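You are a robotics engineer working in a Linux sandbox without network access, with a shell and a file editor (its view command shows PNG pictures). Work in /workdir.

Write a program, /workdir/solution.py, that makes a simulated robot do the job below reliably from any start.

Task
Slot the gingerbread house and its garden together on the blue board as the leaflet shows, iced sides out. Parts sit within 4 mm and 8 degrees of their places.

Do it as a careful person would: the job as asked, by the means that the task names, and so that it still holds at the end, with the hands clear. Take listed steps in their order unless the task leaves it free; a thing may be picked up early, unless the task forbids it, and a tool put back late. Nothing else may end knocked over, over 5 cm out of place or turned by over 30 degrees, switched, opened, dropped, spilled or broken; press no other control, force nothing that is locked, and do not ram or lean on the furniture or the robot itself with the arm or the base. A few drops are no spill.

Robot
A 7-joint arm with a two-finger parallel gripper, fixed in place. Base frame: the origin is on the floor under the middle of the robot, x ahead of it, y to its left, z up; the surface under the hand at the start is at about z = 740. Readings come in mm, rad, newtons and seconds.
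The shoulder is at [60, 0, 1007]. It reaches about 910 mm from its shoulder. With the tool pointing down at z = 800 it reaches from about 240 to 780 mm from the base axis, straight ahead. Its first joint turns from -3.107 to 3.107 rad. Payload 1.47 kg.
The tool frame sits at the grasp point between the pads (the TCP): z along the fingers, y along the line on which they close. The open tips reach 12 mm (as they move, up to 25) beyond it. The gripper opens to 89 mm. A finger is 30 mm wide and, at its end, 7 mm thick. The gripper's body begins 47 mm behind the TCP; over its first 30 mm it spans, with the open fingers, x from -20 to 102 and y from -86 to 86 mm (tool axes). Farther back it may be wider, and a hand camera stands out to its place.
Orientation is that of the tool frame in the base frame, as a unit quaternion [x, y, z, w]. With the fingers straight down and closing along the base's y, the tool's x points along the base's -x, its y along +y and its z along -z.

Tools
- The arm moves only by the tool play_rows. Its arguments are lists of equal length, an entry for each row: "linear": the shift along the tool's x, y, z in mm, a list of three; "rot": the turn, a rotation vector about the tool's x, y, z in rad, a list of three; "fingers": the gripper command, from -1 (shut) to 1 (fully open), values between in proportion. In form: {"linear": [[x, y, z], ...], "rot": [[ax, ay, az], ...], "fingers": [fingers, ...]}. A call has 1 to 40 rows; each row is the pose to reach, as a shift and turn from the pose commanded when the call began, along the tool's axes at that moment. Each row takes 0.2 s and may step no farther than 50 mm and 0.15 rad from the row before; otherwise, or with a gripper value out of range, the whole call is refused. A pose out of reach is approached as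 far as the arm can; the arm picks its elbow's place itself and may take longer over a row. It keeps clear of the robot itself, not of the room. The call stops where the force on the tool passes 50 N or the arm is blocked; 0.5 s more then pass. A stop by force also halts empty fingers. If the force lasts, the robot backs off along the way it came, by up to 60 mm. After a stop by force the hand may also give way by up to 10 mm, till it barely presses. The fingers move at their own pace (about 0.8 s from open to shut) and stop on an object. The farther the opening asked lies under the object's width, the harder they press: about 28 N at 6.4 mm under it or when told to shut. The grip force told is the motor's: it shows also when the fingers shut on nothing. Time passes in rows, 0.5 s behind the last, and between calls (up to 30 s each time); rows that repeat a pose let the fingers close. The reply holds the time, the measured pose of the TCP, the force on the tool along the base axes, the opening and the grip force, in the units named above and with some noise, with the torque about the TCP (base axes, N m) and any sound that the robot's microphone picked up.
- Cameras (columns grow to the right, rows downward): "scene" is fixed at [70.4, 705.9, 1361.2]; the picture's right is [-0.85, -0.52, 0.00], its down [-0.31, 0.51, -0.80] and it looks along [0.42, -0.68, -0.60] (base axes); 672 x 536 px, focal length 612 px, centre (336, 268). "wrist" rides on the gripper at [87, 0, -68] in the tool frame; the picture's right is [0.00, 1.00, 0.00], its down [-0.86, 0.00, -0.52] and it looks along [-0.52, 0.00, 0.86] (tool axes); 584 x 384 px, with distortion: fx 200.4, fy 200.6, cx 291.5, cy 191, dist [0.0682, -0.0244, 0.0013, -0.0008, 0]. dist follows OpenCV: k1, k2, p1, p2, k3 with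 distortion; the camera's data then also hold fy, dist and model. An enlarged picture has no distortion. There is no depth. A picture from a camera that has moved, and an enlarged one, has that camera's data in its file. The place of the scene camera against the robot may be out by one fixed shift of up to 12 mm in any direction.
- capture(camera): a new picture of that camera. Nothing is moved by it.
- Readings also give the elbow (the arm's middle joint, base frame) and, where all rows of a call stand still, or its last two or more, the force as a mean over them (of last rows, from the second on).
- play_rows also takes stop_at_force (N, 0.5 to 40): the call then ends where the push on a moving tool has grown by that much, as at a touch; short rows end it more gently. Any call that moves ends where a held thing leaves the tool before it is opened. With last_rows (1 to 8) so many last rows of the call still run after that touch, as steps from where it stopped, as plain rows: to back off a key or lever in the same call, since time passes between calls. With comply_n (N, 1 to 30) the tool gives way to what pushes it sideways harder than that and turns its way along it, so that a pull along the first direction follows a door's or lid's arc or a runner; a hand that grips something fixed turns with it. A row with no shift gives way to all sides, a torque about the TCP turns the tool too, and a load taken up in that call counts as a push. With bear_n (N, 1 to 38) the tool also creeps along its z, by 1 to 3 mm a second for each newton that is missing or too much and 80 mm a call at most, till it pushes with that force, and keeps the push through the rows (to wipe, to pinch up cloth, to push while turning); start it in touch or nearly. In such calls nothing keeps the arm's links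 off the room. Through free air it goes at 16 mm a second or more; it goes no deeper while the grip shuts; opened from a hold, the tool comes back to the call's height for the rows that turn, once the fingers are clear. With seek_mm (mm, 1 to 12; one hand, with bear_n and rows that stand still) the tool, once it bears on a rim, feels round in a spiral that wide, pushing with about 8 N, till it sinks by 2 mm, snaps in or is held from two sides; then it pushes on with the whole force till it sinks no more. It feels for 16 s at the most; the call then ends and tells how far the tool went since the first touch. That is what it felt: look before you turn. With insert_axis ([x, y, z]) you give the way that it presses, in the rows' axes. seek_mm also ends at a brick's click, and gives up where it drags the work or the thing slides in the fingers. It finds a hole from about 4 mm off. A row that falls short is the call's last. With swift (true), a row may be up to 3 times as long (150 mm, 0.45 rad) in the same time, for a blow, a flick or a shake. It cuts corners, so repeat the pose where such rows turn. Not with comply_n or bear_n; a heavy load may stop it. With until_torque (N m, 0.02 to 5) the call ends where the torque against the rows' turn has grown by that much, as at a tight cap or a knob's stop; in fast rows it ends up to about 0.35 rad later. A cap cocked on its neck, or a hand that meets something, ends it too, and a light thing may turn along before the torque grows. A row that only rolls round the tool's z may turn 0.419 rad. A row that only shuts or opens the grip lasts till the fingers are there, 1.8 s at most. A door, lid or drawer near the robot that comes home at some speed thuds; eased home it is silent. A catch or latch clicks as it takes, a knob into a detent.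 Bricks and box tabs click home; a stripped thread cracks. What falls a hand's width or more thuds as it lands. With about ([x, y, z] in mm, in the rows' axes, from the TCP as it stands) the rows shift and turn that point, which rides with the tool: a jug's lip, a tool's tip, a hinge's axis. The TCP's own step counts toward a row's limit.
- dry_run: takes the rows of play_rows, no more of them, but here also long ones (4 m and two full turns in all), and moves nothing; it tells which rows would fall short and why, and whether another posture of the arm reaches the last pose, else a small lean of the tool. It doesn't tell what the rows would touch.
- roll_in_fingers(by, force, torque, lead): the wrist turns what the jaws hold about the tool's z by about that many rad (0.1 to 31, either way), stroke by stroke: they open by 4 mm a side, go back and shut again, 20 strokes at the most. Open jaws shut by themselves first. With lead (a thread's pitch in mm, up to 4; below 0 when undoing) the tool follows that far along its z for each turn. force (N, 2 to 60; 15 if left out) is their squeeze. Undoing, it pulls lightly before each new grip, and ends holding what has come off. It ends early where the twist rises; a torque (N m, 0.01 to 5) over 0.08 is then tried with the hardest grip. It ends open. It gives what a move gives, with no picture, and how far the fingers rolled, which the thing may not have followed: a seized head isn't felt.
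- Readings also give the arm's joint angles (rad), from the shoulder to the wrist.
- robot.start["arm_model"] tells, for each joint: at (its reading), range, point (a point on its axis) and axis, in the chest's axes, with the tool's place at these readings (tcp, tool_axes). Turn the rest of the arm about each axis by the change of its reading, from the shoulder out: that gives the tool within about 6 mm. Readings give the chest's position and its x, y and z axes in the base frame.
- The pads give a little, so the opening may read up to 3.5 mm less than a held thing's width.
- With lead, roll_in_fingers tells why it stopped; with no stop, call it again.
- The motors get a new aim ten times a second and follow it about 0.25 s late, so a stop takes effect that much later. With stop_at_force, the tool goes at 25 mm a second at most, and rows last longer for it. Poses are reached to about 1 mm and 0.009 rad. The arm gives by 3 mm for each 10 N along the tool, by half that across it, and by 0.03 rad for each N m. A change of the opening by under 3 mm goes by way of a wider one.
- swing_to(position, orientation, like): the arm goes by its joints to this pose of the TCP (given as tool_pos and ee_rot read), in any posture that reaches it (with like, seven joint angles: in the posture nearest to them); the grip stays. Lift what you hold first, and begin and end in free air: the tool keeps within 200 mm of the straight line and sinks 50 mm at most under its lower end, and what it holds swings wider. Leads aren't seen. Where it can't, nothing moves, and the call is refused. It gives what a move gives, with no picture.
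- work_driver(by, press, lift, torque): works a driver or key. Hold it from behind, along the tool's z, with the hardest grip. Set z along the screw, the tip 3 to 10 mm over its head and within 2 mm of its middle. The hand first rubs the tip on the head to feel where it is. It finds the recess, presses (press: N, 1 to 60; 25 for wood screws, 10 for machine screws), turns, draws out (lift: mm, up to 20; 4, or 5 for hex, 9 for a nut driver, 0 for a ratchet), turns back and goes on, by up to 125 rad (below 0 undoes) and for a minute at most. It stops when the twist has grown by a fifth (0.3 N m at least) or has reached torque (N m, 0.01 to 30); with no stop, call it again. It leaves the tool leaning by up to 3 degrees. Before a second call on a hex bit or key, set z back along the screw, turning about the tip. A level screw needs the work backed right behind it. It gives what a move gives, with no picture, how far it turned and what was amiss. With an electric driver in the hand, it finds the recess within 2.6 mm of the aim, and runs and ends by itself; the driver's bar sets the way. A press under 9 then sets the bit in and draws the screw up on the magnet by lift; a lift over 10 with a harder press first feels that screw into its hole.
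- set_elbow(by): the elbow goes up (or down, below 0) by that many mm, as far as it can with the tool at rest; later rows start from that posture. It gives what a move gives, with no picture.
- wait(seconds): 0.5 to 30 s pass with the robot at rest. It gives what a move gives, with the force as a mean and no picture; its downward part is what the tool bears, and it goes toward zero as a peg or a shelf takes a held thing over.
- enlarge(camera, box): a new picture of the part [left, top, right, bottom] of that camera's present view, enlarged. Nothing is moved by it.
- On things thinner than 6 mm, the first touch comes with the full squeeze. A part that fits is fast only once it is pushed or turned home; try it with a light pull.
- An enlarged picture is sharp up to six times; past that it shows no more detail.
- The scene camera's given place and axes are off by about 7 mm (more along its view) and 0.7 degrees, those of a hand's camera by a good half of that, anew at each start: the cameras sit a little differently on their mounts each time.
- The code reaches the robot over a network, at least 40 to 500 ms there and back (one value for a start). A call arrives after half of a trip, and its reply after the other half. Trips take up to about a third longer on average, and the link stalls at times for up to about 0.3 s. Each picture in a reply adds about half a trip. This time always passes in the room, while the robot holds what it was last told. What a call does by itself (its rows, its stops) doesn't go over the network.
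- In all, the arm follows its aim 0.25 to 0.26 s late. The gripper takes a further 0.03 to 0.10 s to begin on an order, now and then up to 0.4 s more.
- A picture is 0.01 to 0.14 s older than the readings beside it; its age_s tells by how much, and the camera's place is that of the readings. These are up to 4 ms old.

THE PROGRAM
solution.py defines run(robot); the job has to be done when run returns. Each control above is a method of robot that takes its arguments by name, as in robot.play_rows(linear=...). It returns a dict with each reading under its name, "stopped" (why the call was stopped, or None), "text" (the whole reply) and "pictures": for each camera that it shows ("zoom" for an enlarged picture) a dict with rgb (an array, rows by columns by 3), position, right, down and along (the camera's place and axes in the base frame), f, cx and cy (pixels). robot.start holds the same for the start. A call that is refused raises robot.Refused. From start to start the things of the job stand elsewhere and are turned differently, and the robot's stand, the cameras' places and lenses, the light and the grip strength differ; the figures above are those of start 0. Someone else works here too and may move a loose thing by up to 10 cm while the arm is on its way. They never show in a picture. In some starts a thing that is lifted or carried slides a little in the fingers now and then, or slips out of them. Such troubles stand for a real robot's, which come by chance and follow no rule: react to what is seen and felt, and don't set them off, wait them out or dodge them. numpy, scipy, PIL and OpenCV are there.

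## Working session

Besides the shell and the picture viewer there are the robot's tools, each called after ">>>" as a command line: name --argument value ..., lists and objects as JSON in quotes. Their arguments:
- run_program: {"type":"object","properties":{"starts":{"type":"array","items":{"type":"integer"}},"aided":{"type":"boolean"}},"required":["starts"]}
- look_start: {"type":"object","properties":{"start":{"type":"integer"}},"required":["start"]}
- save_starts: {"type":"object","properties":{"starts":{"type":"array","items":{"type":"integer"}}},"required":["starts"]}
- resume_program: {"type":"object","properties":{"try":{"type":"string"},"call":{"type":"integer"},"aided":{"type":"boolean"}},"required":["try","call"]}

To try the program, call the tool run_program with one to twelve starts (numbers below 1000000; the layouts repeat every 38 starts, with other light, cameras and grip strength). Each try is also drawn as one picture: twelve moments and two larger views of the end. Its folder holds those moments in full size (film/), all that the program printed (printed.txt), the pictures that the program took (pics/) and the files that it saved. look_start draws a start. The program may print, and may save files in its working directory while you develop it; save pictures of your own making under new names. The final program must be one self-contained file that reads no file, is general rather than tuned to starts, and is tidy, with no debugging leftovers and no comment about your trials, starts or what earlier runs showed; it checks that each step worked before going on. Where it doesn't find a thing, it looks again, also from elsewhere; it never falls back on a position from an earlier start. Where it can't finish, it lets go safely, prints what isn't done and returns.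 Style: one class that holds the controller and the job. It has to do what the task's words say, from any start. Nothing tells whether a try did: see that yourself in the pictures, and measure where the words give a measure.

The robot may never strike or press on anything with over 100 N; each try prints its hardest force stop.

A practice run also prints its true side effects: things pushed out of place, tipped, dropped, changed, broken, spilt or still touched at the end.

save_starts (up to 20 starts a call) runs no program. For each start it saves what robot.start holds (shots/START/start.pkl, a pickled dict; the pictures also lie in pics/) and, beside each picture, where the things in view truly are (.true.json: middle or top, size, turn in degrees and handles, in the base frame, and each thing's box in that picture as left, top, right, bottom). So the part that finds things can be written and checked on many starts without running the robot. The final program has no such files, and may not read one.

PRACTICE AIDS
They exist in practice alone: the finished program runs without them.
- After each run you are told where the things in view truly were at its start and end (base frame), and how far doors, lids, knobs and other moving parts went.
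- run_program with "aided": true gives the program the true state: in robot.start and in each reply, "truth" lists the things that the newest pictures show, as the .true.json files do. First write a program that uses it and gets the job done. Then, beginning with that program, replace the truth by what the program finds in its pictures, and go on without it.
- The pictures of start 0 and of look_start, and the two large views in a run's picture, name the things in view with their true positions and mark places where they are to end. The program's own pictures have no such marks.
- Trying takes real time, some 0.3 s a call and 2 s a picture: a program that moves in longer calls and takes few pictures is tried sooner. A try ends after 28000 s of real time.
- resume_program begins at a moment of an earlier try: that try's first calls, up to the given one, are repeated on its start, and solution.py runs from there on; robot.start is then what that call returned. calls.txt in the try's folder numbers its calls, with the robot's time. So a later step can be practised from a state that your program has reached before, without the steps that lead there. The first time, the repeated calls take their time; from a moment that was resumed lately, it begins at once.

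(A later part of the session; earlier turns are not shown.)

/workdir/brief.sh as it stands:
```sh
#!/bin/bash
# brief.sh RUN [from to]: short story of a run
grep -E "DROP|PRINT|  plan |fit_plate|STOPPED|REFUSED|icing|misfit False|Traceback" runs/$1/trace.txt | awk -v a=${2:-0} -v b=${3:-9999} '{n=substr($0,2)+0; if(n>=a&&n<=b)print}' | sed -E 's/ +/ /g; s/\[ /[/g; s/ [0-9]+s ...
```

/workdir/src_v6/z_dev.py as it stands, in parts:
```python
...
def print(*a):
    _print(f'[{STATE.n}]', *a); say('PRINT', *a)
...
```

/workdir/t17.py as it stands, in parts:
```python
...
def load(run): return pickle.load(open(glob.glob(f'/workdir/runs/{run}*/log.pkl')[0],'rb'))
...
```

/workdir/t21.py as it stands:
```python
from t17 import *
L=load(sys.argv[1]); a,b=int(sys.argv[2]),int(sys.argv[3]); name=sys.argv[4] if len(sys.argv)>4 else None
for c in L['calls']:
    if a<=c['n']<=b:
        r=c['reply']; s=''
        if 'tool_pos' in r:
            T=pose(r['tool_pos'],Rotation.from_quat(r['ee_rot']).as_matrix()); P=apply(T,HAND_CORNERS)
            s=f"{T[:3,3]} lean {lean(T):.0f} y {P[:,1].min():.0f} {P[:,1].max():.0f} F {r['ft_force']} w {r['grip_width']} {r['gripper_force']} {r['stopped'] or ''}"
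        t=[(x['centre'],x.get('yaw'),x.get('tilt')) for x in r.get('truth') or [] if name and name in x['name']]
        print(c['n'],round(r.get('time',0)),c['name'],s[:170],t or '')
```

>>> run_program --starts '[81,92,93,94,95,96,97,98]' --aided true

```text
start 81: the program ran to its end; ended at 809 s after 455 calls; force stops 0; side effects: none; picture: runs/039_start81/film.png
truly, at the start (base frame, mm): house board middle [477.0, -43.0, 754.0], turned 13.0 degrees; gingerbread side wall middle [442.0, 197.0, 784.0], turned -88.0 degrees; gingerbread gable middle [559.0, 200.0, 800.0], turned -88.0 degrees; gingerbread roof panel middle [647.0, 377.0, 753.0], turned -105.0 degrees; striped lollipop middle [643.0, -246.0, 748.0], turned -16.0 degrees; gingerbread side wall middle [499.0, 198.0, 784.0], turned -88.0 degrees; gingerbread gable middle [620.0, 202.0, 800.0], turned -88.0 degrees; gingerbread roof panel middle [521.0, -465.0, 753.0], turned 93.0 degrees; striped lollipop middle [633.0, -404.0, 748.0], turned 137.0 degrees; chimney ridge middle [477.0, -307.0, 784.0], turned -95.0 degrees; biscuit door middle [425.0, -249.0, 775.0], turned -95.0 degrees; gingerbread fence middle [418.0, -331.0, 770.0], turned -95.0 degrees; short tree half middle [541.0, -272.0, 780.0], turned -95.0 degrees; tall tree half middle [533.0, -352.0, 792.0], turned -95.0 degrees; biscuit rack middle [510.0, -310.0, 753.0], turned -95.0 degrees
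truly, at the end (base frame, mm): house board middle [477.0, -43.0, 754.0], turned 13.0 degrees; gingerbread side wall middle [404.0, -38.0, 786.0], turned -77.0 degrees; gingerbread gable middle [452.0, -67.0, 802.0], turned 13.0 degrees; gingerbread roof panel middle [397.0, -38.0, 840.0], turned 13.0 degrees; striped lollipop middle [426.0, -125.0, 786.0], turned 168.0 degrees; gingerbread side wall middle [482.0, -19.0, 786.0], turned 103.0 degrees; gingerbread gable middle [433.0, 10.0, 802.0], turned -167.0 degrees; gingerbread roof panel middle [487.0, -18.0, 840.0], turned 13.0 degrees; striped lollipop middle [500.0, -108.0, 786.0], turned 177.0 degrees; chimney ridge middle [443.0, -28.0, 866.0], turned 103.0 degrees; gingerbread fence middle [566.0, -89.0, 772.0], turned 14.0 degrees; short tree half middle [552.0, 11.0, 782.0], turned -167.0 degrees; tall tree half middle [551.0, 11.0, 794.0], turned 103.0 degrees; biscuit rack middle [531.0, 199.0, 751.0], turned -88.0 degrees; biscuit rack middle [511.0, -310.0, 753.0], turned -95.0 degrees
[455] The house and its garden stand.

start 92: the program ran to its end; ended at 953 s after 457 calls; force stops 0; side effects: none; picture: runs/039_start92/film.png
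truly, at the start (base frame, mm): house board middle [588.0, 4.0, 754.0], turned -87.0 degrees; gingerbread side wall middle [460.0, 284.0, 784.0], turned -104.0 degrees; gingerbread gable middle [574.0, 256.0, 800.0], turned -104.0 degrees; gingerbread roof panel middle [665.0, 418.0, 753.0], turned 89.0 degrees; striped lollipop middle [769.0, -248.0, 748.0], turned 16.0 degrees; gingerbread side wall middle [515.0, 271.0, 784.0], turned -104.0 degrees; gingerbread gable middle [633.0, 242.0, 800.0], turned -104.0 degrees; gingerbread roof panel middle [528.0, -452.0, 753.0], turned 8.0 degrees; striped lollipop middle [779.0, -43.0, 748.0], turned 29.0 degrees; chimney ridge middle [599.0, -260.0, 784.0], turned -102.0 degrees; biscuit door middle [554.0, -196.0, 775.0], turned -102.0 degrees; gingerbread fence middle [536.0, -277.0, 770.0], turned -102.0 degrees; short tree half middle [666.0, -234.0, 780.0], turned -102.0 degrees; tall tree half middle [649.0, -312.0, 792.0], turned -102.0 degrees; biscuit rack middle [631.0, -267.0, 753.0], turned -102.0 degrees
truly, at the end (base frame, mm): house board middle [588.0, 4.0, 754.0], turned -87.0 degrees; gingerbread side wall middle [606.0, 75.0, 786.0], turned -177.0 degrees; gingerbread gable middle [569.0, 33.0, 802.0], turned -87.0 degrees; gingerbread roof panel middle [606.0, 82.0, 840.0], turned 93.0 degrees; striped lollipop middle [522.0, -4.0, 786.0], turned 154.0 degrees; gingerbread side wall middle [610.0, -5.0, 786.0], turned 3.0 degrees; gingerbread gable middle [648.0, 38.0, 802.0], turned 93.0 degrees; gingerbread roof panel middle [610.0, -11.0, 840.0], turned 93.0 degrees; striped lollipop middle [516.0, 66.0, 786.0], turned 123.0 degrees; chimney ridge middle [608.0, 36.0, 866.0], turned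 -176.0 degrees; biscuit door middle [560.0, 32.0, 777.0], turned -87.0 degrees; gingerbread fence middle [527.0, -75.0, 772.0], turned -87.0 degrees; short tree half middle [627.0, -80.0, 782.0], turned 93.0 degrees; tall tree half middle [628.0, -80.0, 794.0], turned 3.0 degrees; biscuit rack middle [547.0, 263.0, 751.0], turned -104.0 degrees; biscuit rack middle [631.0, -267.0, 753.0], turned -102.0 degrees
[457] The house and its garden stand.

start 93: the program ran to its end; ended at 809 s after 505 calls; force stops 0; side effects: none; picture: runs/039_start93/film.png
truly, at the start (base frame, mm): house board middle [409.0, -14.0, 754.0], turned -19.0 degrees; gingerbread side wall middle [407.0, 209.0, 784.0], turned -86.0 degrees; gingerbread gable middle [524.0, 217.0, 800.0], turned -86.0 degrees; gingerbread roof panel middle [526.0, 401.0, 753.0], turned -20.0 degrees; striped lollipop middle [693.0, 112.0, 748.0], turned -26.0 degrees; gingerbread side wall middle [464.0, 213.0, 784.0], turned -86.0 degrees; gingerbread gable middle [584.0, 221.0, 800.0], turned -86.0 degrees; gingerbread roof panel middle [561.0, -449.0, 753.0], turned 102.0 degrees; striped lollipop middle [668.0, -119.0, 748.0], turned -97.0 degrees; chimney ridge middle [468.0, -279.0, 784.0], turned -95.0 degrees; biscuit door middle [416.0, -222.0, 775.0], turned -95.0 degrees; gingerbread fence middle [409.0, -304.0, 770.0], turned -95.0 degrees; short tree half middle [531.0, -244.0, 780.0], turned -95.0 degrees; tall tree half middle [525.0, -324.0, 792.0], turned -95.0 degrees; biscuit rack middle [497.0, 215.0, 751.0], turned -86.0 degrees
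truly, at the end (base frame, mm): house board middle [409.0, -14.0, 754.0], turned -19.0 degrees; gingerbread side wall middle [350.0, 30.0, 786.0], turned -109.0 degrees; gingerbread gable middle [374.0, -21.0, 802.0], turned -19.0 degrees; gingerbread roof panel middle [344.0, 31.0, 840.0], turned 161.0 degrees; striped lollipop middle [325.0, -58.0, 786.0], turned 175.0 degrees; gingerbread side wall middle [426.0, 4.0, 786.0], turned 71.0 degrees; gingerbread gable middle [401.0, 54.0, 802.0], turned 161.0 degrees; gingerbread roof panel middle [431.0, 2.0, 840.0], turned -19.0 degrees; striped lollipop middle [392.0, -80.0, 786.0], turned 162.0 degrees; chimney ridge middle [388.0, 17.0, 866.0], turned 71.0 degrees; biscuit door middle [372.0, -30.0, 777.0], turned -19.0 degrees; gingerbread fence middle [459.0, -101.0, 772.0], turned -19.0 degrees; short tree half middle [502.0, -10.0, 782.0], turned 161.0 degrees; tall tree half middle [502.0, -10.0, 794.0], turned 71.0 degrees; biscuit rack middle [502.0, -282.0, 753.0], turned -95.0 degrees; biscuit rack middle [497.0, 215.0, 751.0], turned -86.0 degrees
[250] Part 8: the fingers didn't shut on the roof
[268] Part 8: the roof isn't where it was
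[505] The house and its garden stand.

start 94: the program ran to its end; ended at 761 s after 439 calls; force stops 0; side effects: none; picture: runs/039_start94/film.png
truly, at the start (base frame, mm): house board middle [512.0, 8.0, 754.0], turned -5.0 degrees; gingerbread side wall middle [555.0, 305.0, 784.0], turned -99.0 degrees; gingerbread gable middle [671.0, 287.0, 800.0], turned -99.0 degrees; gingerbread roof panel middle [570.0, 464.0, 753.0], turned 59.0 degrees; striped lollipop middle [646.0, -236.0, 758.0], turned 173.0 degrees; gingerbread side wall middle [611.0, 296.0, 784.0], turned -99.0 degrees; gingerbread gable middle [731.0, 278.0, 800.0], turned -99.0 degrees; gingerbread roof panel middle [525.0, -377.0, 753.0], turned 119.0 degrees; striped lollipop middle [676.0, -309.0, 748.0], turned -116.0 degrees; chimney ridge middle [551.0, -193.0, 784.0], turned -89.0 degrees; biscuit door middle [492.0, -141.0, 775.0], turned -89.0 degrees; gingerbread fence middle [495.0, -224.0, 770.0], turned -89.0 degrees; short tree half middle [610.0, -151.0, 780.0], turned -89.0 degrees; tall tree half middle [612.0, -231.0, 792.0], turned -89.0 degrees; biscuit rack middle [584.0, -192.0, 753.0], turned -89.0 degrees
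truly, at the end (base frame, mm): house board middle [512.0, 8.0, 754.0], turned -5.0 degrees; gingerbread side wall middle [444.0, 36.0, 786.0], turned -95.0 degrees; gingerbread gable middle [481.0, -7.0, 802.0], turned -4.0 degrees; gingerbread roof panel middle [438.0, 37.0, 840.0], turned 176.0 degrees; striped lollipop middle [440.0, -54.0, 786.0], turned 176.0 degrees; gingerbread side wall middle [524.0, 30.0, 786.0], turned 85.0 degrees; gingerbread gable middle [487.0, 73.0, 802.0], turned 176.0 degrees; gingerbread roof panel middle [530.0, 31.0, 840.0], turned 176.0 degrees; striped lollipop middle [513.0, -60.0, 786.0], turned 146.0 degrees; chimney ridge middle [484.0, 33.0, 866.0], turned 86.0 degrees; biscuit door middle [480.0, -15.0, 777.0], turned -6.0 degrees; gingerbread fence middle [583.0, -64.0, 772.0], turned -4.0 degrees; short tree half middle [600.0, 36.0, 782.0], turned 175.0 degrees; tall tree half middle [601.0, 35.0, 794.0], turned 85.0 degrees; biscuit rack middle [584.0, -192.0, 753.0], turned -88.0 degrees; leaflet middle [900.0, -21.0, 873.0], turned -94.0 degrees
[439] The house and its garden stand.

start 95: the program ran to its end; ended at 1305 s after 657 calls; force stops 0; side effects: none; picture: runs/039_start95/film.png
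truly, at the start (base frame, mm): house board middle [507.0, -27.0, 754.0], turned -165.0 degrees; gingerbread side wall middle [526.0, 192.0, 784.0], turned -87.0 degrees; gingerbread gable middle [643.0, 198.0, 800.0], turned -87.0 degrees; gingerbread roof panel middle [726.0, 368.0, 753.0], turned -19.0 degrees; striped lollipop middle [408.0, -309.0, 752.0], turned -60.0 degrees; gingerbread side wall middle [583.0, 195.0, 784.0], turned -87.0 degrees; gingerbread gable middle [704.0, 201.0, 800.0], turned -87.0 degrees; gingerbread roof panel middle [610.0, -478.0, 753.0], turned 108.0 degrees; striped lollipop middle [423.0, -382.0, 748.0], turned -93.0 degrees; chimney ridge middle [497.0, -282.0, 784.0], turned -78.0 degrees; biscuit door middle [431.0, -242.0, 775.0], turned -78.0 degrees; gingerbread fence middle [448.0, -323.0, 770.0], turned -78.0 degrees; short tree half middle [548.0, -230.0, 780.0], turned -78.0 degrees; tall tree half middle [564.0, -308.0, 792.0], turned -78.0 degrees; biscuit rack middle [616.0, 197.0, 751.0], turned -87.0 degrees
truly, at the end (base frame, mm): house board middle [507.0, -27.0, 754.0], turned -165.0 degrees; gingerbread side wall middle [580.0, -30.0, 786.0], turned 105.0 degrees; gingerbread gable middle [531.0, -2.0, 802.0], turned -165.0 degrees; gingerbread roof panel middle [496.0, -52.0, 840.0], turned -165.0 degrees; striped lollipop middle [552.0, 57.0, 786.0], turned 44.0 degrees; gingerbread side wall middle [502.0, -51.0, 786.0], turned -75.0 degrees; gingerbread gable middle [551.0, -79.0, 802.0], turned 15.0 degrees; gingerbread roof panel middle [585.0, -27.0, 840.0], turned -165.0 degrees; striped lollipop middle [483.0, 37.0, 786.0], turned 78.0 degrees; chimney ridge middle [542.0, -41.0, 866.0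], turned -75.0 degrees; biscuit door middle [529.0, 6.0, 777.0], turned -167.0 degrees; gingerbread fence middle [416.0, 17.0, 772.0], turned -165.0 degrees; short tree half middle [433.0, -83.0, 782.0], turned 15.0 degrees; tall tree half middle [433.0, -83.0, 794.0], turned -75.0 degrees; biscuit rack middle [616.0, 197.0, 751.0], turned -87.0 degrees; leaflet middle [807.0, -164.0, 873.0], turned -92.0 degrees
[116] Part 4: the gable slipped out of the fingers
[208] Part 4: the arm didn't get to where it should
[466] Part 11: the lollipop isn't where it was
[544] Part 11: the lollipop wouldn't go in
[657] The house and its garden stand.

start 96: the program ran to its end; ended at 774 s after 401 calls; force stops 0; side effects: none; picture: runs/039_start96/film.png
truly, at the start (base frame, mm): house board middle [424.0, -2.0, 754.0], turned 29.0 degrees; gingerbread side wall middle [408.0, 239.0, 784.0], turned -91.0 degrees; gingerbread gable middle [525.0, 237.0, 800.0], turned -91.0 degrees; gingerbread roof panel middle [477.0, 399.0, 753.0], turned -170.0 degrees; striped lollipop middle [716.0, -332.0, 748.0], turned -60.0 degrees; gingerbread side wall middle [465.0, 238.0, 784.0], turned -91.0 degrees; gingerbread gable middle [586.0, 236.0, 800.0], turned -91.0 degrees; gingerbread roof panel middle [515.0, -478.0, 753.0], turned -46.0 degrees; striped lollipop middle [649.0, -92.0, 748.0], turned 137.0 degrees; chimney ridge middle [530.0, -251.0, 784.0], turned -99.0 degrees; biscuit door middle [481.0, -190.0, 775.0], turned -99.0 degrees; gingerbread fence middle [469.0, -272.0, 770.0], turned -99.0 degrees; short tree half middle [595.0, -220.0, 780.0], turned -99.0 degrees; tall tree half middle [583.0, -299.0, 792.0], turned -99.0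 degrees; biscuit rack middle [498.0, 238.0, 751.0], turned -91.0 degrees; biscuit rack middle [562.0, -256.0, 753.0], turned -99.0 degrees
truly, at the end (base frame, mm): house board middle [424.0, -2.0, 754.0], turned 29.0 degrees; gingerbread side wall middle [352.0, -16.0, 786.0], turned -61.0 degrees; gingerbread gable middle [406.0, -32.0, 802.0], turned 29.0 degrees; gingerbread roof panel middle [346.0, -19.0, 840.0], turned -151.0 degrees; striped lollipop middle [461.0, -59.0, 786.0], turned -38.0 degrees; gingerbread side wall middle [422.0, 22.0, 786.0], turned 119.0 degrees; gingerbread gable middle [367.0, 37.0, 802.0], turned -151.0 degrees; gingerbread roof panel middle [427.0, 26.0, 840.0], turned -151.0 degrees; striped lollipop middle [398.0, -93.0, 786.0], turned -120.0 degrees; chimney ridge middle [387.0, 3.0, 866.0], turned 119.0 degrees; biscuit door middle [410.0, -40.0, 777.0], turned 28.0 degrees; gingerbread fence middle [522.0, -24.0, 772.0], turned 29.0 degrees; short tree half middle [482.0, 69.0, 782.0], turned -151.0 degrees; tall tree half middle [483.0, 69.0, 794.0], turned 119.0 degrees; biscuit rack middle [562.0, -256.0, 753.0], turned -99.0 degrees; biscuit rack middle [498.0, 238.0, 751.0], turned -91.0 degrees
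[401] The house and its garden stand.

start 97: the program ran to its end; ended at 719 s after 402 calls; force stops 0; side effects: none; picture: runs/039_start97/film.png
truly, at the start (base frame, mm): house board middle [527.0, 58.0, 754.0], turned -164.0 degrees; gingerbread side wall middle [430.0, 359.0, 784.0], turned -109.0 degrees; gingerbread gable middle [541.0, 320.0, 800.0], turned -109.0 degrees; gingerbread roof panel middle [661.0, 535.0, 753.0], turned -113.0 degrees; striped lollipop middle [721.0, -276.0, 748.0], turned -166.0 degrees; gingerbread side wall middle [484.0, 340.0, 784.0], turned -109.0 degrees; gingerbread gable middle [598.0, 300.0, 800.0], turned -109.0 degrees; gingerbread roof panel middle [527.0, -406.0, 753.0], turned 66.0 degrees; striped lollipop middle [391.0, -139.0, 748.0], turned 50.0 degrees; chimney ridge middle [532.0, -163.0, 784.0], turned -91.0 degrees; biscuit door middle [476.0, -109.0, 775.0], turned -91.0 degrees; gingerbread fence middle [475.0, -192.0, 770.0], turned -91.0 degrees; short tree half middle [593.0, -125.0, 780.0], turned -91.0 degrees; tall tree half middle [591.0, -205.0, 792.0], turned -91.0 degrees; biscuit rack middle [565.0, -164.0, 753.0], turned -91.0 degrees
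truly, at the end (base frame, mm): house board middle [527.0, 58.0, 754.0], turned -164.0 degrees; gingerbread side wall middle [600.0, 56.0, 786.0], turned 105.0 degrees; gingerbread gable middle [551.0, 84.0, 802.0], turned -164.0 degrees; gingerbread roof panel middle [606.0, 58.0, 840.0], turned -164.0 degrees; striped lollipop middle [502.0, 124.0, 786.0], turned -15.0 degrees; gingerbread side wall middle [523.0, 35.0, 786.0], turned -75.0 degrees; gingerbread gable middle [573.0, 7.0, 802.0], turned 15.0 degrees; gingerbread roof panel middle [517.0, 34.0, 840.0], turned 16.0 degrees; striped lollipop middle [572.0, 142.0, 786.0], turned 2.0 degrees; chimney ridge middle [562.0, 46.0, 866.0], turned -74.0 degrees; biscuit door middle [548.0, 93.0, 777.0], turned -164.0 degrees; gingerbread fence middle [436.0, 101.0, 772.0], turned -164.0 degrees; short tree half middle [454.0, 2.0, 782.0], turned -164.0 degrees; tall tree half middle [454.0, 2.0, 794.0], turned -74.0 degrees; biscuit rack middle [515.0, 329.0, 751.0], turned -109.0 degrees; leaflet middle [856.0, 39.0, 873.0], turned -85.0 degrees
[402] The house and its garden stand.

start 98: the program ran to its end; ended at 801 s after 439 calls; force stops 0; side effects: none; picture: runs/039_start98/film.png
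truly, at the start (base frame, mm): house board middle [466.0, 90.0, 754.0], turned -5.0 degrees; gingerbread side wall middle [462.0, 299.0, 784.0], turned -91.0 degrees; gingerbread gable middle [579.0, 296.0, 800.0], turned -91.0 degrees; gingerbread roof panel middle [593.0, 502.0, 753.0], turned -83.0 degrees; striped lollipop middle [640.0, -75.0, 754.0], turned 26.0 degrees; gingerbread side wall middle [519.0, 298.0, 784.0], turned -91.0 degrees; gingerbread gable middle [640.0, 295.0, 800.0], turned -91.0 degrees; gingerbread roof panel middle [313.0, -149.0, 753.0], turned 62.0 degrees; striped lollipop middle [618.0, -330.0, 748.0], turned 58.0 degrees; chimney ridge middle [536.0, -133.0, 784.0], turned -101.0 degrees; biscuit door middle [490.0, -70.0, 775.0], turned -101.0 degrees; gingerbread fence middle [474.0, -151.0, 770.0], turned -101.0 degrees; short tree half middle [602.0, -105.0, 780.0], turned -101.0 degrees; tall tree half middle [587.0, -183.0, 792.0], turned -101.0 degrees; biscuit rack middle [552.0, 297.0, 751.0], turned -91.0 degrees
truly, at the end (base frame, mm): house board middle [466.0, 90.0, 754.0], turned -5.0 degrees; gingerbread side wall middle [397.0, 117.0, 786.0], turned -95.0 degrees; gingerbread gable middle [434.0, 74.0, 802.0], turned -5.0 degrees; gingerbread roof panel middle [391.0, 118.0, 840.0], turned -5.0 degrees; striped lollipop middle [394.0, 26.0, 786.0], turned 159.0 degrees; gingerbread side wall middle [477.0, 111.0, 786.0], turned 85.0 degrees; gingerbread gable middle [441.0, 154.0, 802.0], turned 175.0 degrees; gingerbread roof panel middle [483.0, 109.0, 840.0], turned -5.0 degrees; striped lollipop middle [466.0, 22.0, 786.0], turned 161.0 degrees; chimney ridge middle [438.0, 114.0, 866.0], turned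 85.0 degrees; biscuit door middle [433.0, 66.0, 777.0], turned -5.0 degrees; gingerbread fence middle [536.0, 19.0, 772.0], turned -5.0 degrees; short tree half middle [554.0, 118.0, 782.0], turned 175.0 degrees; tall tree half middle [554.0, 118.0, 794.0], turned 86.0 degrees; biscuit rack middle [568.0, -139.0, 753.0], turned -101.0 degrees; biscuit rack middle [552.0, 297.0, 751.0], turned -91.0 degrees
[438] The house and its garden stand.
```

```bash
cd /workdir && ./brief.sh 039_start95 110 215 | cut -c1-200 | head -150
```

```text
[116] PRINT Part 4: the gable slipped out of the fingers
[144] fit_plate [726. 194. 768.54] sup 0.85 merit 415 truth-fit [0.8 -0.4 0. ]
[150] icing gable 0.073 7202 expected True
[150] plan 14.9 to [433. 383.] w 71.0 open 73 back -14.0 at [-0. -21. 28.] lean 16 11
[193] fit_plate [408. 350. 768.54] sup 0.84 merit 448 truth-fit [1.5 -0.2 -0.7]
[199] icing gable 0.071 7294 expected True
[199] plan 17.1 to wall rack w 71.0 open 73 back -14.0 at [-0. -23. 29.] lean 45 45
[208] PRINT Part 4: the arm didn't get to where it should
```

```bash
cd /workdir && cat brief.sh seg.sh; cat runs/039_start95/printed.txt
```

```text
#!/bin/bash
# brief.sh RUN [from to]: short story of a run
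grep -E "DROP|PRINT|  plan |fit_plate|STOPPED|REFUSED|icing|misfit False|Traceback" runs/$1/trace.txt | awk -v a=${2:-0} -v b=${3:-9999} '{n=substr($0,2)+0; if(n>=a&&n<=b)print}' | sed -E 's/ +/ /g; s/\[ /[/g; s/ [0-9]+s\]/]/; s/stopped in row [0-9]+: //; s/; the commanded pose is now the measured one//; s/the force on the tool changed by as much as was asked/touch/; s/play_rows //' | cut -c1-150
#!/bin/bash
awk -v a=$2 -v b=$3 '{s=$0; sub(/^\[ */,"",s); n=s+0; if(n>=a&&n<=b)print}' runs/$1/trace.txt | grep -v "fit mount" | sed -E 's/ +/ /g; s/\[ /[/g; s/ [0-9]+s\]/]/; s/stopped in row [0-9]+: //; s/; the commanded pose.*\|/ |/; s/the force on the tool changed by as much as was asked/touch/' | cut -c1-140
[116] Part 4: the gable slipped out of the fingers
[208] Part 4: the arm didn't get to where it should
[466] Part 11: the lollipop isn't where it was
[544] Part 11: the lollipop wouldn't go in
[657] The house and its garden stand.
```

```bash
cd /workdir && ./seg.sh 039_start95 199 230 | head -90
```

```text
[199] fit gable moved [-0.04 0.2 -0. ] [-0.17 -0.04 -0.1 ] sup 0.82/0.83 truth-fit [1.5 -0.2 -0.4]
[199] icing gable 0.071 7294 expected True
[199] plan_move gable
[199] plan 17.1 to wall rack w 71.0 open 73 back -14.0 at [-0. -23. 29.] lean 45 45
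[199] pick gable
[204] fit gable moved [-0.1 -0.46 -0.15] [-0.56 0.01 0.23] sup 0.82/0.81 truth-fit [1.3 -0.2 -0.4]
[205] follow {'stop_at_force': 5} True err [-0.06 0.46 -0.93] F [-0.6, -0.1, 0.1] w 72.7 0.0
[206] follow {} True err [-0.06 0.46 -0.63] F [-0.4, 0.2, 0.9] w 71.2 28.0
[207] slot_in 
[208] !! slot_in RuntimeError("the arm didn't get to where it should")
[208] !! do_step RuntimeError("the arm didn't get to where it should")
[208] PRINT Part 4: the arm didn't get to where it should
[208] put_back 
[209] lay_down 
[212] follow {'stop_at_force': 3} True err [-0.02 -0.51 0.93] F [-0.3, 0.9, 0.3] w 71.2 27.3
[212] let_go 
[214] track_down gable
[214] examine gable
[226] fit gable moved [0.15 0.58 0.28] [0.71 0.03 -0.04] sup 0.84/0.87 truth-fit [0.6 -0.1 -0.4]
[226] do_step 3
[226] inspect gable
[226] examine gable
```

```bash
cd /workdir && ./seg.sh 039_start93 236 285 | head -130
```

```text
[237] fit roof moved [0.47 0.85 -2.41] [-0.28 -0.1 -0.2 ] sup 0.88/0.84 truth-fit [0.4 0.1 0.6]
[237] plan_move roof
[237] plan 1.1 to board w 21 open 33 back 0.0 at [-0. -0. 36.] lean 0 35
[237] pick roof
[245] fit roof moved [0.16 -0.01 0.09] [0.07 -0.05 -0.01] sup 0.89/0.91 truth-fit [0.4 0.2 0.5]
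[246] follow {'stop_at_force': 5} True err [-0.43 -0.76 0.25] F [0.0, 0.4, 0.0] w 32.7 0.1
[247] follow {'stop_at_force': 2} True err [0.39 -0.23 -0.55] F [-0.5, 1.0, -0.9] w 32.7 0.1
[248] follow {} True err [0.39 -0.23 -0.55] F [-1.1, -0.6, 0.4] w 0.0 15.8
[250] !! pick RuntimeError("the fingers didn't shut on the roof")
[250] !! do_step RuntimeError("the fingers didn't shut on the roof")
[250] PRINT Part 8: the fingers didn't shut on the roof
[250] do_step 7
[250] inspect roof
[250] examine roof
[268] fit roof moved [-0.34 -3.61 -0.07] [-0.48 -1.07 -0.07] sup 0.24/0.23 truth-fit [-78. -15.6 0.5]
[268] !! inspect RuntimeError("the roof isn't where it was")
[268] !! do_step RuntimeError("the roof isn't where it was")
[268] PRINT Part 8: the roof isn't where it was
[268] track_down roof
[268] examine roof
[284] fit roof moved [-0.82 -0. 2.78] [1.47 3.39 0.45] sup 0.25/0.26 truth-fit [-77.7 -15.7 -2.2]
```

```bash
cd /workdir && python t21.py 039_start95 205 213 gable | cut -c1-260; sed -n 205,212p runs/039_start95/calls.txt | cut -c1-400; python - <<'E'
import pickle
L=pickle.load(open('runs/039_start95/log.pkl','rb'))
print(type(L), len(L))
for k in (206,207,208,209):
    e=L[k]
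    print(k, type(e), (e[0] if isinstance(e,(tuple,list)) else list(e.keys())))
E
```

```text
205 436 play_rows [415.9 366.8 765.2] lean 45 y 175 411 F [-0.6, -0.1, 0.1] w 72.7 0.0  [([532.0, -3.0, 802.0], -165.0, 0), ([401.0, 352.0, 743.0], 131.0, 90)]
206 438 play_rows [415.9 366.8 765.5] lean 45 y 175 411 F [-0.4, 0.2, 0.9] w 71.2 28.0  [([532.0, -3.0, 802.0], -165.0, 0), ([400.0, 353.0, 744.0], 131.0, 90)]
207 441 play_rows [416.1 366.4 949.1] lean 45 y 174 410 F [0.3, 0.4, 0.5] w 71.2 27.5  [([532.0, -3.0, 802.0], -165.0, 0), ([401.0, 352.0, 927.0], 131.0, 90)]
208 444 swing_to [457.6 326.3 917.7] lean 39 y 156 405 F [-12.0, 16.5, 4.3] w 71.2 27.5  [([532.0, -3.0, 802.0], -165.0, 0), ([469.0, 301.0, 911.0], -165.0, 67)]
209 445 play_rows [478.4 299.8 977.1] lean 39 y 141 382 F [2.1, -2.5, -0.4] w 71.2 27.3  [([532.0, -3.0, 802.0], -165.0, 0), ([490.0, 273.0, 969.0], -168.0, 67)]
210 448 swing_to [408.  359.3 949.3] lean 45 y 167 404 F [0.8, -0.3, -0.5] w 71.2 27.2  [([532.0, -3.0, 802.0], -165.0, 0), ([393.0, 346.0, 927.0], 131.0, 92)]
211 450 play_rows [415.7 364.7 826.7] lean 45 y 172 408 F [0.4, 0.3, -0.6] w 71.2 27.7  [([532.0, -3.0, 802.0], -165.0, 0), ([401.0, 352.0, 803.0], 131.0, 92)]
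212 454 play_rows [415.6 365.7 767.3] lean 45 y 173 410 F [-0.3, 0.9, 0.3] w 71.2 27.3  [([532.0, -3.0, 802.0], -165.0, 0), ([401.0, 353.0, 745.0], 131.0, 91)]
213 456 play_rows [415.5 365.6 767.2] lean 45 y 173 409 F [-0.1, 0.1, -0.5] w 71.2 2.4  [([532.0, -3.0, 802.0], -165.0, 0), ([401.0, 352.0, 744.0], 131.0, 90)]
205 436.5 s play_rows
206 437.8 s play_rows
207 440.8 s play_rows
208 443.9 s swing_to
209 445.3 s play_rows
210 447.8 s swing_to
211 449.9 s play_rows
212 454.1 s play_rows
<class 'dict'> 5Traceback (most recent call last):
  File "<stdin>", line 5, in <module>
KeyError: 206
```

```bash
cd /workdir && cat src/c_kin.py src/d_hand.py; cat t21.py
```

```text
# ---------------------------------------------------------------- the arm's kinematics

def forward(model, joints):
    """For n joint vectors: the tool's poses (n, 4, 4) and each joint's point and axis (n, 7, 3)."""
    joints = np.atleast_2d(joints)
    rotation, offset = np.tile(np.eye(3), (len(joints), 1, 1)), np.zeros((len(joints), 3))
    points, axes = [], []
    for k in range(7):
        points.append(rotation @ model.points[k] + offset)
        axes.append(rotation @ model.axes[k])
        angle = (joints[:, k] - model.at[k])[:, None, None]
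        skew = np.cross(np.eye(3), model.axes[k])
        rotation = rotation @ (np.eye(3) + np.sin(angle) * skew + (1 - np.cos(angle)) * (skew @ skew))
        offset = points[-1] - rotation @ model.points[k]
    tools = np.tile(np.eye(4), (len(joints), 1, 1))
    tools[:, :3, :3], tools[:, :3, 3] = rotation @ model.tool[:3, :3], rotation @ model.tool[:3, 3] + offset
    return tools, np.stack(points, axis=1), np.stack(axes, axis=1)


def solve_joints(model, goals, joints, steps=40):
    """Joint vectors for n tool poses, near the given ones and off the joints' ends, and each one's miss (mm)."""
    joints, lever = np.array(joints, float), 300.0
    low, high = model.range.T
    for step in range(steps + 1):
        tools, points, axes = forward(model, joints)
        twist = Rotation.from_matrix(goals[:, :3, :3] @ tools[:, :3, :3].transpose(0, 2, 1)).as_rotvec()
        error = np.c_[(goals[:, :3, 3] - tools[:, :3, 3]) / lever, twist]
        if step == steps:
            return joints, np.linalg.norm(error, axis=1) * lever
        jacobian = np.concatenate([np.cross(axes, tools[:, None, :3, 3] - points) / lever, axes], axis=2)
        wish = 0.6 * (np.clip(joints, low + 0.45, high - 0.45) - joints)
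        wish[:, [2, 4]] -= 0.08 * joints[:, [2, 4]]
        wish *= step < steps - 6
        rest = error - np.einsum("nk,nki->ni", wish, jacobian)
        gram = jacobian.transpose(0, 2, 1) @ jacobian + 1e-3 * np.eye(6)
        change = wish + (jacobian @ np.linalg.solve(gram, rest[..., None]))[..., 0]
        change /= np.maximum(1, np.abs(change).max(axis=1, keepdims=True) / 0.4)
        joints = np.clip(joints + change, low + 0.03, high - 0.03)


def arm_model(start):
    given, chest = start["arm_model"], pose(start["chest position"], np.array(start["chest axes"]).T)
    tool = pose(given["tcp"], Rotation.from_matrix(np.array(given["tool_axes"]).T).as_matrix())
    return SimpleNamespace(at=np.array(given["at"]), range=np.array(given["range"]), tool=chest @ tool,
                           points=apply(chest, given["point"]), axes=unit(np.array(given["axis"]) @ chest[:3, :3].T))


def beyond_reach(model, tools):
    """By how many mm the arm is too short for tool poses (below 0: to spare)."""
    hub = tools[..., :3, 3] - 247 * tools[..., :3, 2] - model.points[1]
    along = (hub * tools[..., :3, 2]).sum(axis=-1)
    aside = np.sqrt(np.maximum((hub ** 2).sum(axis=-1) - along ** 2, 0))
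    return np.hypot(along, aside - 76) - 649


def within_reach(model, tool, spare=14):
    """The tool pose, drawn toward the robot as far as it takes to reach it."""
    inward = np.r_[unit(model.points[1, :2] - tool[:2, 3]), 0]
    tools = np.tile(tool, (100, 1, 1))
    tools[:, :3, 3] += np.arange(100)[:, None] * 4 * inward
    return tools[(beyond_reach(model, tools) < -spare).argmax()]


def posture(model, tool, near=None):
    """The handiest joint angles for a tool pose, and their cost (infinite if there are none)."""
    bearing = np.arctan2(*(tool[:2, 3] - 150 * tool[:2, 2] - model.points[1, :2])[::-1])
    seeds = [(bearing + swivel, 0.2, -swivel, 1.8, 0, 1.2, roll)
             for swivel, roll in product((0, -0.6, 0.6), (-2.3, 0, 2.3))]
    joints, short = solve_joints(model, np.tile(tool, (len(seeds), 1, 1)), seeds)
    margins = np.minimum(joints - model.range[:, 0], model.range[:, 1] - joints)
    costs = 0.4 * np.abs(joints[:, [2, 4]]).sum(axis=1) + 5 * np.maximum(0.35 - margins, 0).sum(axis=1)
    costs += 25 * np.maximum(joints[:, 3] - 2.8, 0)     # folded so tightly, the wrist comes near the robot's body
    if near is not None:
        costs += 0.1 * np.abs(joints - near).sum(axis=1)
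    costs[short > 1.5] = np.inf
    return joints[costs.argmin()], costs.min()


# ---------------------------------------------------------------- the hand

DOWN = turn("y", 180)       # the tool with its fingers down and its camera toward the robot
UP = np.array([0.0, 0.0, 1.0])
WIDEST = 89.0


def tip_depth(opening):
    """How far the fingertips reach beyond the TCP."""
    return np.sqrt(55 ** 2 - (opening / 2 - 8.5) ** 2) - 29.6


def hand_boxes(opening):
    """The hand as boxes (lowest and highest corner, tool frame). The first four are the fingers."""
    half, tip = opening / 2, tip_depth(opening)
    wide = 55 + 0.75 * half
    fingers = [((-16, half, tip - 40), (16, half + 7, tip)), ((-9, half, tip - 44), (9, half + 14, tip - 8))]
    links = [((-14, half + 7, -47), (14, half + 14 + (wide - half - 14) * k / 3, tip - 43 + (k - 1) * (1 - tip) / 3))
             for k in (1, 2, 3)] + [((-14, 0, -75), (14, wide, -47))]
    boxes = [box for low, high in fingers + links
             for box in ((low, high), ((low[0], -high[1], low[2]), (high[0], -low[1], high[2])))]
    return np.array(boxes + [((-26, -51, -80), (26, 51, -47)), ((-38, -51, -160), (38, 51, -80)),
                             ((-58, -17, -122), (-33, 17, -82)), ((-48, -48, -290), (48, 48, -160)),
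                             ((72, -28, -101), (110, 28, -62)), ((36, -15, -128), (84, 15, -90))], float)


def hand_mesh(opening, whole=False):
    """The whole hand, or as much of it as its own camera can see."""
    return join([block(*(low + high)[:2] / 2, *(high - low)[:2], low[2], high[2], BLACK)
                 for low, high in hand_boxes(opening)[:None if whole else -5]])


def box_corners(boxes):
    return np.concatenate([np.where(high, boxes[:, 1], boxes[:, 0]) for high in product((False, True), repeat=3)])


HAND_CORNERS = box_corners(hand_boxes(30))


def box_gaps(boxes, points):
    """For each box the least distance to any of some points, along the boxes' axes; 30 mm at the most."""
    points = points[((points > boxes.min(axis=(0, 1)) - 30) & (points < boxes.max(axis=(0, 1)) + 30)).all(axis=1)]
    return np.maximum(boxes[:, None, 0] - points, points - boxes[:, None, 1]).max(axis=2).min(axis=1, initial=30)


def surface_points(mesh, spacing):
    """Points all over a mesh, closer together along its edges."""
    a, b, c = mesh.triangles.transpose(1, 0, 2)
    areas = np.linalg.norm(np.cross(b - a, c - a), axis=1) / 2
    chance = np.random.default_rng(0)
    faces = chance.choice(len(areas), int(areas.sum() / spacing ** 2), p=areas / areas.sum())
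    inner = (mesh.triangles[faces] * chance.dirichlet((1, 1, 1), len(faces))[..., None]).sum(axis=1)
    rims = [np.linspace(p, q, int(2 * np.linalg.norm(q - p) / spacing) + 1, endpoint=False) for p, q in mesh.edges]
    points = np.concatenate([inner, *rims])
    return points[np.unique((2 * points / spacing).round(), axis=0, return_index=True)[1]]


def arm_line(model, joints):
    """The bends of the arm's middle line. It runs round the side of the shoulder, the elbow and the wrist."""
    _, (points,), (axes,) = forward(model, joints)
    asides = ((1, 0), (1, 95), (3, 95), (3, -10), (5, 60), (5, -10), (6, 0))
    return np.array([points[k] - aside * axes[k] for k, aside in asides])


def arm_mesh(model, joints):
    """The arm's links as thick rods."""
    bends = arm_line(model, joints)
    return join([moved(lathe([(30, -70), (70, -30), (70, length + 30), (30, length + 70)], BLACK, sides=8),
                       pose(a, Rotation.align_vectors([b - a], [UP])[0].as_matrix()))
                 for a, b in zip(bends, bends[1:]) for length in [np.linalg.norm(b - a)]])
from t17 import *
L=load(sys.argv[1]); a,b=int(sys.argv[2]),int(sys.argv[3]); name=sys.argv[4] if len(sys.argv)>4 else None
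for c in L['calls']:
    if a<=c['n']<=b:
        r=c['reply']; s=''
        if 'tool_pos' in r:
            T=pose(r['tool_pos'],Rotation.from_quat(r['ee_rot']).as_matrix()); P=apply(T,HAND_CORNERS)
            s=f"{T[:3,3]} lean {lean(T):.0f} y {P[:,1].min():.0f} {P[:,1].max():.0f} F {r['ft_force']} w {r['grip_width']} {r['gripper_force']} {r['stopped'] or ''}"
        t=[(x['centre'],x.get('yaw'),x.get('tilt')) for x in r.get('truth') or [] if name and name in x['name']]
        print(c['n'],round(r.get('time',0)),c['name'],s[:170],t or '')
```

```bash
cd /workdir && python - <<'E'
import pickle
L=pickle.load(open('runs/039_start95/log.pkl','rb'))
for c in L['calls']:
    if 207<=c['n']<=210:
        print(c['n'],c['name'],{k:(v if len(str(v))<300 else '...') for k,v in c.get('args',{}).items()})
        print('   ',c['reply']['text'][:900].replace('\n',' | '))
for c in L['calls']:
    if 226<=c['n']<=275 and c['name']!='enlarge' and c['name']!='wait':
        r=c['reply']; print(c['n'],c['name'],r['tool_pos'],r['joint angles'],r['ft_force'],r['grip_width'])
E
./brief.sh 039_start95 208 330
```

```text
207 play_rows {}
    time: 440.8 | tool_pos: [416.1, 366.4, 949.1] | ee_rot: [0.864, 0.326, 0.361, -0.131] | ft_force: [0.3, 0.4, 0.5] | torque: [-0.01, -0.04, 0.0] | grip_width: 71.2 | gripper_force: 27.5 | joint angles: [0.073, -0.14, 0.822, 2.616, 0.358, -0.164, -0.166] | elbow: [51.0, 35.8, 1303.5] | joints allow a turn about the tool's z of: [4.712, -4.363] | chest position: [-0.1, 0.0, 1007.0] | chest axes: [[1.0, 0.0, 0.0], [0.0, 1.0, 0.0], [0.0, 0.0, 1.0]]
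208 swing_to {}
    time: 443.9 | tool_pos: [457.6, 326.3, 917.7] | ee_rot: [0.542, 0.77, 0.325, 0.088] | ft_force: [-12.0, 16.5, 4.3] | torque: [-1.35, -0.7, -1.19] | grip_width: 71.2 | gripper_force: 27.5 | joint angles: [0.728, -0.026, -0.002, 2.574, 0.218, -0.098, -1.41] | elbow: [96.2, 28.6, 1301.1] | chest position: [-1.5, 0.7, 1007.0] | chest axes: [[1.0, 0.0, 0.0016], [0.0, 1.0, -0.0009], [-0.0016, 0.0009, 1.0]]
209 play_rows {}
    time: 445.3 | tool_pos: [478.4, 299.8, 977.1] | ee_rot: [0.56, 0.76, 0.315, 0.099] | ft_force: [2.1, -2.5, -0.4] | torque: [0.23, 0.1, 0.22] | grip_width: 71.2 | gripper_force: 27.3 | joint angles: [0.602, -0.175, 0.026, 2.512, 0.045, 0.133, -1.286] | elbow: [60.9, 3.1, 1304.7] | joints allow a turn about the tool's z of: [5.236, -2.618] | chest position: [0.2, -0.3, 1007.0] | chest axes: [[1.0, 0.0, -0.0002], [0.0, 1.0, 0.0004], [0.0002, -0.0004, 1.0]]
210 swing_to {}
    time: 447.8 | tool_pos: [408.0, 359.3, 949.3] | ee_rot: [0.866, 0.325, 0.357, -0.131] | ft_force: [0.8, -0.3, -0.5] | torque: [0.04, 0.01, 0.03] | grip_width: 71.2 | gripper_force: 27.2 | joint angles: [0.213, -0.176, 0.62, 2.66, 0.054, -0.148, 0.093] | elbow: [46.2, 30.4, 1303.5] | chest position: [0.1, -0.0, 1007.0] | chest axes: [[1.0, 0.0, 0.0], [0.0, 1.0, 0.0], [0.0, 0.0, 1.0]]
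227 swing_to [429.8, 312.0, 948.8] [0.567, 0.009, 0.182, 2.108, -0.147, 0.948, 1.501] [0.4, 0.4, 0.4] 88.8
230 swing_to [346.0, 356.0, 948.1] [0.606, -0.031, 0.23, 2.138, 0.157, 1.03, -2.068] [0.2, -0.6, -0.2] 88.8
233 swing_to [401.2, 400.0, 975.3] [0.777, -0.133, 0.103, 2.454, 0.216, 0.171, -1.087] [0.4, -0.6, -0.4] 88.8
234 swing_to [404.9, 356.6, 947.2] [0.981, 0.01, -0.061, 2.773, 0.272, -0.695, -0.108] [0.4, 0.4, -0.9] 88.8
235 play_rows [405.0, 356.7, 947.3] [0.981, 0.01, -0.061, 2.773, 0.272, -0.695, -0.11] [-0.1, 0.0, 0.2] 72.8
236 play_rows [405.6, 355.4, 832.3] [0.923, 0.506, -0.047, 2.693, 0.148, -1.094, 0.035] [0.0, 0.3, -0.1] 72.8
239 play_rows [414.8, 364.1, 765.2] [0.906, 0.803, -0.038, 2.532, 0.134, -1.236, 0.059] [-0.2, -0.4, -0.2] 72.8
240 play_rows [414.6, 364.1, 765.3] [0.906, 0.801, -0.038, 2.532, 0.134, -1.236, 0.059] [-0.6, 0.3, -0.4] 71.3
241 play_rows [414.7, 364.6, 946.1] [0.937, 0.051, -0.03, 2.733, 0.257, -0.7, -0.103] [-0.2, 0.4, -0.6] 71.3
242 swing_to [558.4, 369.9, 954.2] [0.583, 0.26, 0.035, 1.899, 0.175, 0.583, 0.094] [0.0, -0.2, -1.0] 71.3
243 swing_to [553.8, 193.4, 951.5] [0.288, 0.705, 0.033, 1.072, 0.119, 1.866, 0.279] [0.7, -0.2, -0.9] 71.3
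247 play_rows [548.2, 192.5, 864.1] [0.291, 0.719, 0.033, 1.299, 0.113, 1.625, 0.251] [-0.4, 0.6, 0.3] 71.3
251 play_rows [547.7, 193.0, 781.2] [0.291, 0.827, 0.035, 1.36, 0.115, 1.459, 0.23] [-1.1, -0.3, 3.0] 71.3
252 play_rows [547.6, 192.7, 779.7] [0.291, 0.833, 0.035, 1.356, 0.115, 1.461, 0.23] [0.6, -1.3, -0.2] 72.1
253 play_rows [553.0, 192.5, 950.0] [0.279, 0.7, 0.044, 1.086, 0.115, 1.859, 0.276] [0.8, -0.2, 0.4] 72.1
254 play_rows [552.8, 193.5, 950.6] [0.281, 0.702, 0.045, 1.08, 0.115, 1.861, 0.278] [-0.4, 0.3, -0.8] 88.3
255 swing_to [432.5, 120.2, 950.9] [0.206, -0.433, 0.028, 2.599, 0.302, 0.723, 2.655] [0.5, 0.0, -0.7] 88.3
258 swing_to [421.5, 251.5, 949.4] [0.707, -0.138, 0.035, 2.288, -0.389, 0.935, -1.677] [0.1, 0.3, 0.9] 88.3
261 swing_to [526.5, 193.0, 1005.6] [0.511, 0.098, -0.126, 1.813, 0.017, 1.234, -1.227] [-0.1, 0.3, 0.2] 88.3
262 play_rows [526.5, 192.1, 1005.3] [0.51, 0.096, -0.126, 1.817, 0.016, 1.23, -1.234] [-0.7, -0.3, 0.1] 20.8
263 play_rows [524.7, 192.9, 893.9] [0.497, 0.192, -0.11, 2.025, 0.03, 0.929, -1.243] [-0.3, 0.5, -0.2] 20.8
266 play_rows [526.3, 192.1, 833.4] [0.487, 0.288, -0.099, 2.089, 0.038, 0.757, -1.25] [0.3, -0.3, 0.4] 20.8
267 play_rows [526.3, 192.0, 833.5] [0.487, 0.288, -0.099, 2.089, 0.038, 0.757, -1.25] [0.3, 0.3, 0.1] 7.1
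268 play_rows [527.0, 192.9, 1005.1] [0.475, 0.093, -0.087, 1.824, 0.005, 1.22, -1.227] [-0.3, 0.0, -1.2] 6.8
269 swing_to [549.9, -79.6, 1005.8] [-0.185, 0.066, 0.023, 1.85, 0.003, 1.225, -0.424] [0.6, 0.1, 0.1] 6.8
273 play_rows [552.4, -79.7, 917.9] [-0.182, 0.145, 0.021, 2.012, 0.002, 0.983, -0.426] [0.1, -0.2, -0.6] 6.8
[208] PRINT Part 4: the arm didn't get to where it should
[232] icing gable 0.070 7284 expected True
[232] plan 17.4 to wall rack w 71.0 open 73 back -14.0 at [0. -22. 31.] lean 60 30
[260] icing gable 0.000 4562 expected False
[260] plan 0.0 to board w 7 open 21 back 0.0 at [-0. 0. 85.] lean 0 0
[284] icing gable 0.120 3055 expected True
[287] icing door 0.188 622 expected True
[287] plan 4.2 to board w 30 open 38 back 0.0 at [0. -23. 36.] lean 31 31
[312] icing door 0.179 488 expected True
[315] plan 0.0 to board w 7 open 21 back 0.0 at [-0. 0. 52.] lean 0 0
```

```bash
cd /workdir && python - <<'E'
from t17 import *
L=load('039_start95')
for c in L['calls']:
    if 207<=c['n']<=210:
        print(c['n'],c['name'],{k:(v if len(str(v))<400 else '...') for k,v in c.items() if k not in('reply',)}, c['reply']['stopped'])
E
cat src/z_dev.py | head -60; ls runs/039_start95 runs/039_start95/film | head -40; sed -n 1,60p t17.py
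```

```text
207 play_rows {'n': 207, 'name': 'play_rows', 'kw': '...'} None
208 swing_to {'n': 208, 'name': 'swing_to', 'kw': {'position': [476.05695105733, 300.9523716805933, 910.2603669391075], 'like': [1.1419943553103231, -0.013586183497134002, -0.4791775375457121, 2.5765363209228065, 0.19302554778045064, -0.10113736511720274, -1.4176029458583694], 'orientation': [0.5567639466253314, 0.7615217117364638, 0.3169853999191305, 0.09807571835199706]}} None
209 play_rows {'n': 209, 'name': 'play_rows', 'kw': {'linear': [[4.928858871976274, 13.548609516282454, -17.582165888942086], [9.857717743952549, 27.097219032564453, -35.16433177788423], [14.786576615928766, 40.645828548846794, -52.74649766682637]], 'rot': [[0.0, 0.0, 0.0], [0.0, 0.0, 0.0], [0.0, 0.0, 0.0]], 'fingers': [-1.0, -1.0, -1.0]}} None
210 swing_to {'n': 210, 'name': 'swing_to', 'kw': {'position': [408.19109751726484, 359.9061033139593, 949.626859663971], 'like': [0.22619937517457325, -0.17257764125026356, 0.5984286863305626, 2.6563822879566494, 0.01947737515179319, -0.14392261855682326, 0.11953488576010025], 'orientation': [0.8666303275849414, 0.324592500738176, 0.3551719337032478, -0.13207755783648553]}} None


# ================================================================ dev only
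import pickle, time, traceback, functools
np.set_printoptions(precision=2, suppress=True, linewidth=200)
LOG = dict(calls=[], fits=[])
NAMES = {'house board': 'board', 'gingerbread side wall': 'wall', 'gingerbread gable': 'gable', 'gingerbread roof panel': 'roof',
         'striped lollipop': 'lollipop', 'chimney ridge': 'ridge', 'biscuit door': 'door', 'gingerbread fence': 'fence',
         'short tree half': 'short tree', 'tall tree half': 'tall tree'}
STATE = SimpleNamespace(time=0.0, n=0, truth=None, rgb=None, builder=None, depth=0)
TRACE = None
_print = print
def say(*a):
    _print(f'[{STATE.n:3d} {STATE.time:5.0f}s]' + ' ' * STATE.depth, *a, flush=True, file=TRACE)
def print(*a):
    _print(f'[{STATE.n}]', *a); say('PRINT', *a)
class Spy:
    def __init__(self, robot):
        self.r, self.start, self.Refused = robot, robot.start, robot.Refused
    def __getattr__(self, name):
        def call(**kw):
            try:
                reply = getattr(self.r, name)(**kw)
            except self.Refused as e:
                say('    REFUSED', name, e, kw if name == 'swing_to' else '', STATE.builder.joints); raise
            STATE.n += 1; STATE.time = reply.get('time', STATE.time)
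            if reply.get('truth'): STATE.truth = reply['truth']
            LOG['calls'].append(dict(n=STATE.n, name=name, kw=kw, reply={k: v for k, v in reply.items() if k != 'pictures'}))
            if reply.get('stopped'): say('   ', name, 'STOPPED:', reply['stopped'], '|', reply['tool_pos'], reply['ft_force'], reply['grip_width'])
            for line in reply['text'].split('\n'):
                if any(w in line.lower() for w in ('sound', 'heard', 'thud', 'click', 'microphone', 'slid', 'slip')): say('    TEXT', line[:200])
            return reply
        return call
def truth_gap(t):
    if not hasattr(t, 'kind'): return ''
    if not STATE.truth or not is_part(t): return f'at {t.pose[:3, 3].round()}'
    c = apply(t.pose, (t.mesh.edges.min(axis=(0, 1)) + t.mesh.edges.max(axis=(0, 1))) / 2)
    T = [np.array(x['centre']) - c for x in STATE.truth if NAMES.get(x['name']) == t.kind]
    return f'truth-fit {min(T, key=np.linalg.norm).round(1)}' if T else ''
def six(T):
    s = as_six(T); return f'{s[:3]} {np.degrees(s[3:])}'
_make_view = make_view
def make_view(picture, mount, hand):
    v = _make_view(picture, mount, hand)
    v.n = STATE.n
    LOG.setdefault('views', {})[v.n] = dict(picture={k: (cv2.imencode('.jpg', x, [cv2.IMWRITE_JPEG_QUALITY, 96, cv2.IMWRITE_JPEG_SAMPLING_FACTOR, cv2.IMWRITE_JPEG_SAMPLING_FACTOR_444])[1] if k == 'rgb' else x) for k, x in picture.items()},
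                                          width=STATE.builder.reply['grip_width'], tool=STATE.builder.tool, truth=STATE.truth, hand=tuple(x.astype(np.float32) for x in hand), scene=mount is STATE.builder.tripod)
    return v
_fit = fit
def fit(views, free, others, doubt):
    before = [p.body.pose.copy() for p in free]
    _fit(views, free, others, doubt)
    if sys._getframe(1).f_code.co_name in ('find_solid', 'fit_lollipop', 'shift_fit', 'fit_plate', 'best_fit'): return
    LOG['fits'].append(dict(n=STATE.n, views=[v.n for v in views], mount=views[-1].mount.pose.copy(), mounts=[v.mount.pose.copy() for v in views],
        free=[(getattr(p.body, 'kind', 'mount'), b, p.body.pose.copy()) for p, b in zip(free, before)],
        others=[(t.kind, t.pose.copy()) for t in others if t.kind != 'leaflet' and all(t is not p.body for p in free)]))
    for p, b in zip(free, before):
        t = p.body
        say('    fit', getattr(t, 'kind', 'mount'), 'moved', six(inverse(b) @ t.pose), 'sup %.2f/%.2f' % (getattr(t, 'support', 0), getattr(t, 'latest', 0)), truth_gap(t))
import sys
runs/039_start95:
calls.txt
film
film.png
log.pkl
pics
printed.txt
solution.py
trace.txt

runs/039_start95/film:
00_0s.png
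01_44s.png
02_84s.png
03_127s.png
04_185s.png
05_261s.png
06_454s.png
07_640s.png
08_842s.png
09_987s.png
10_1155s.png
11_1305s.png
# replay a logged plan: t17.py RUN N
import glob, pickle, time, sys
exec(''.join(open(f).read() for f in sorted(glob.glob('/workdir/src/[a-h]_*.py'))))
np.set_printoptions(precision=1, suppress=True, linewidth=200)
def describe(p):
    return p and f"{p.cost:.1f} to {p.base.kind if p.base else p.goal[:2, 3].round()} w {p.grasp.width} open {p.grasp.opening:.0f} at {inverse(p.grasp.grip)[:3, 3].round()} lean {lean(p.pick.hover):.0f} {lean(p.put.hover):.0f}"
def load(run): return pickle.load(open(glob.glob(f'/workdir/runs/{run}*/log.pkl')[0],'rb'))
def builder(P):
    B=HouseBuilder(SimpleNamespace(start=pickle.load(open('shots/0/start.pkl','rb'))))
    B.model=SimpleNamespace(**P['model']); B.ground=np.array(P['ground']); B.table=P['table']
    B.things=[make_thing(k,p,Mesh(*m) if m else None) for k,p,m,_ in P['things']]
    B.board=[t for t in B.things if t.kind=='board'][0]
    return B,[t for t,x in zip(B.things,P['things']) if x[3]][0]
if __name__=='__main__':
    L=load(sys.argv[1])
    for n in sys.argv[2:]:
        P=[p for p in L['plans'] if p['n']==int(n)][0]; B,th=builder(P); t0=time.time()
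        print(n,th.kind,describe(B.plan_move(th,P['place'])),'%.0fs'%(time.time()-t0))
```

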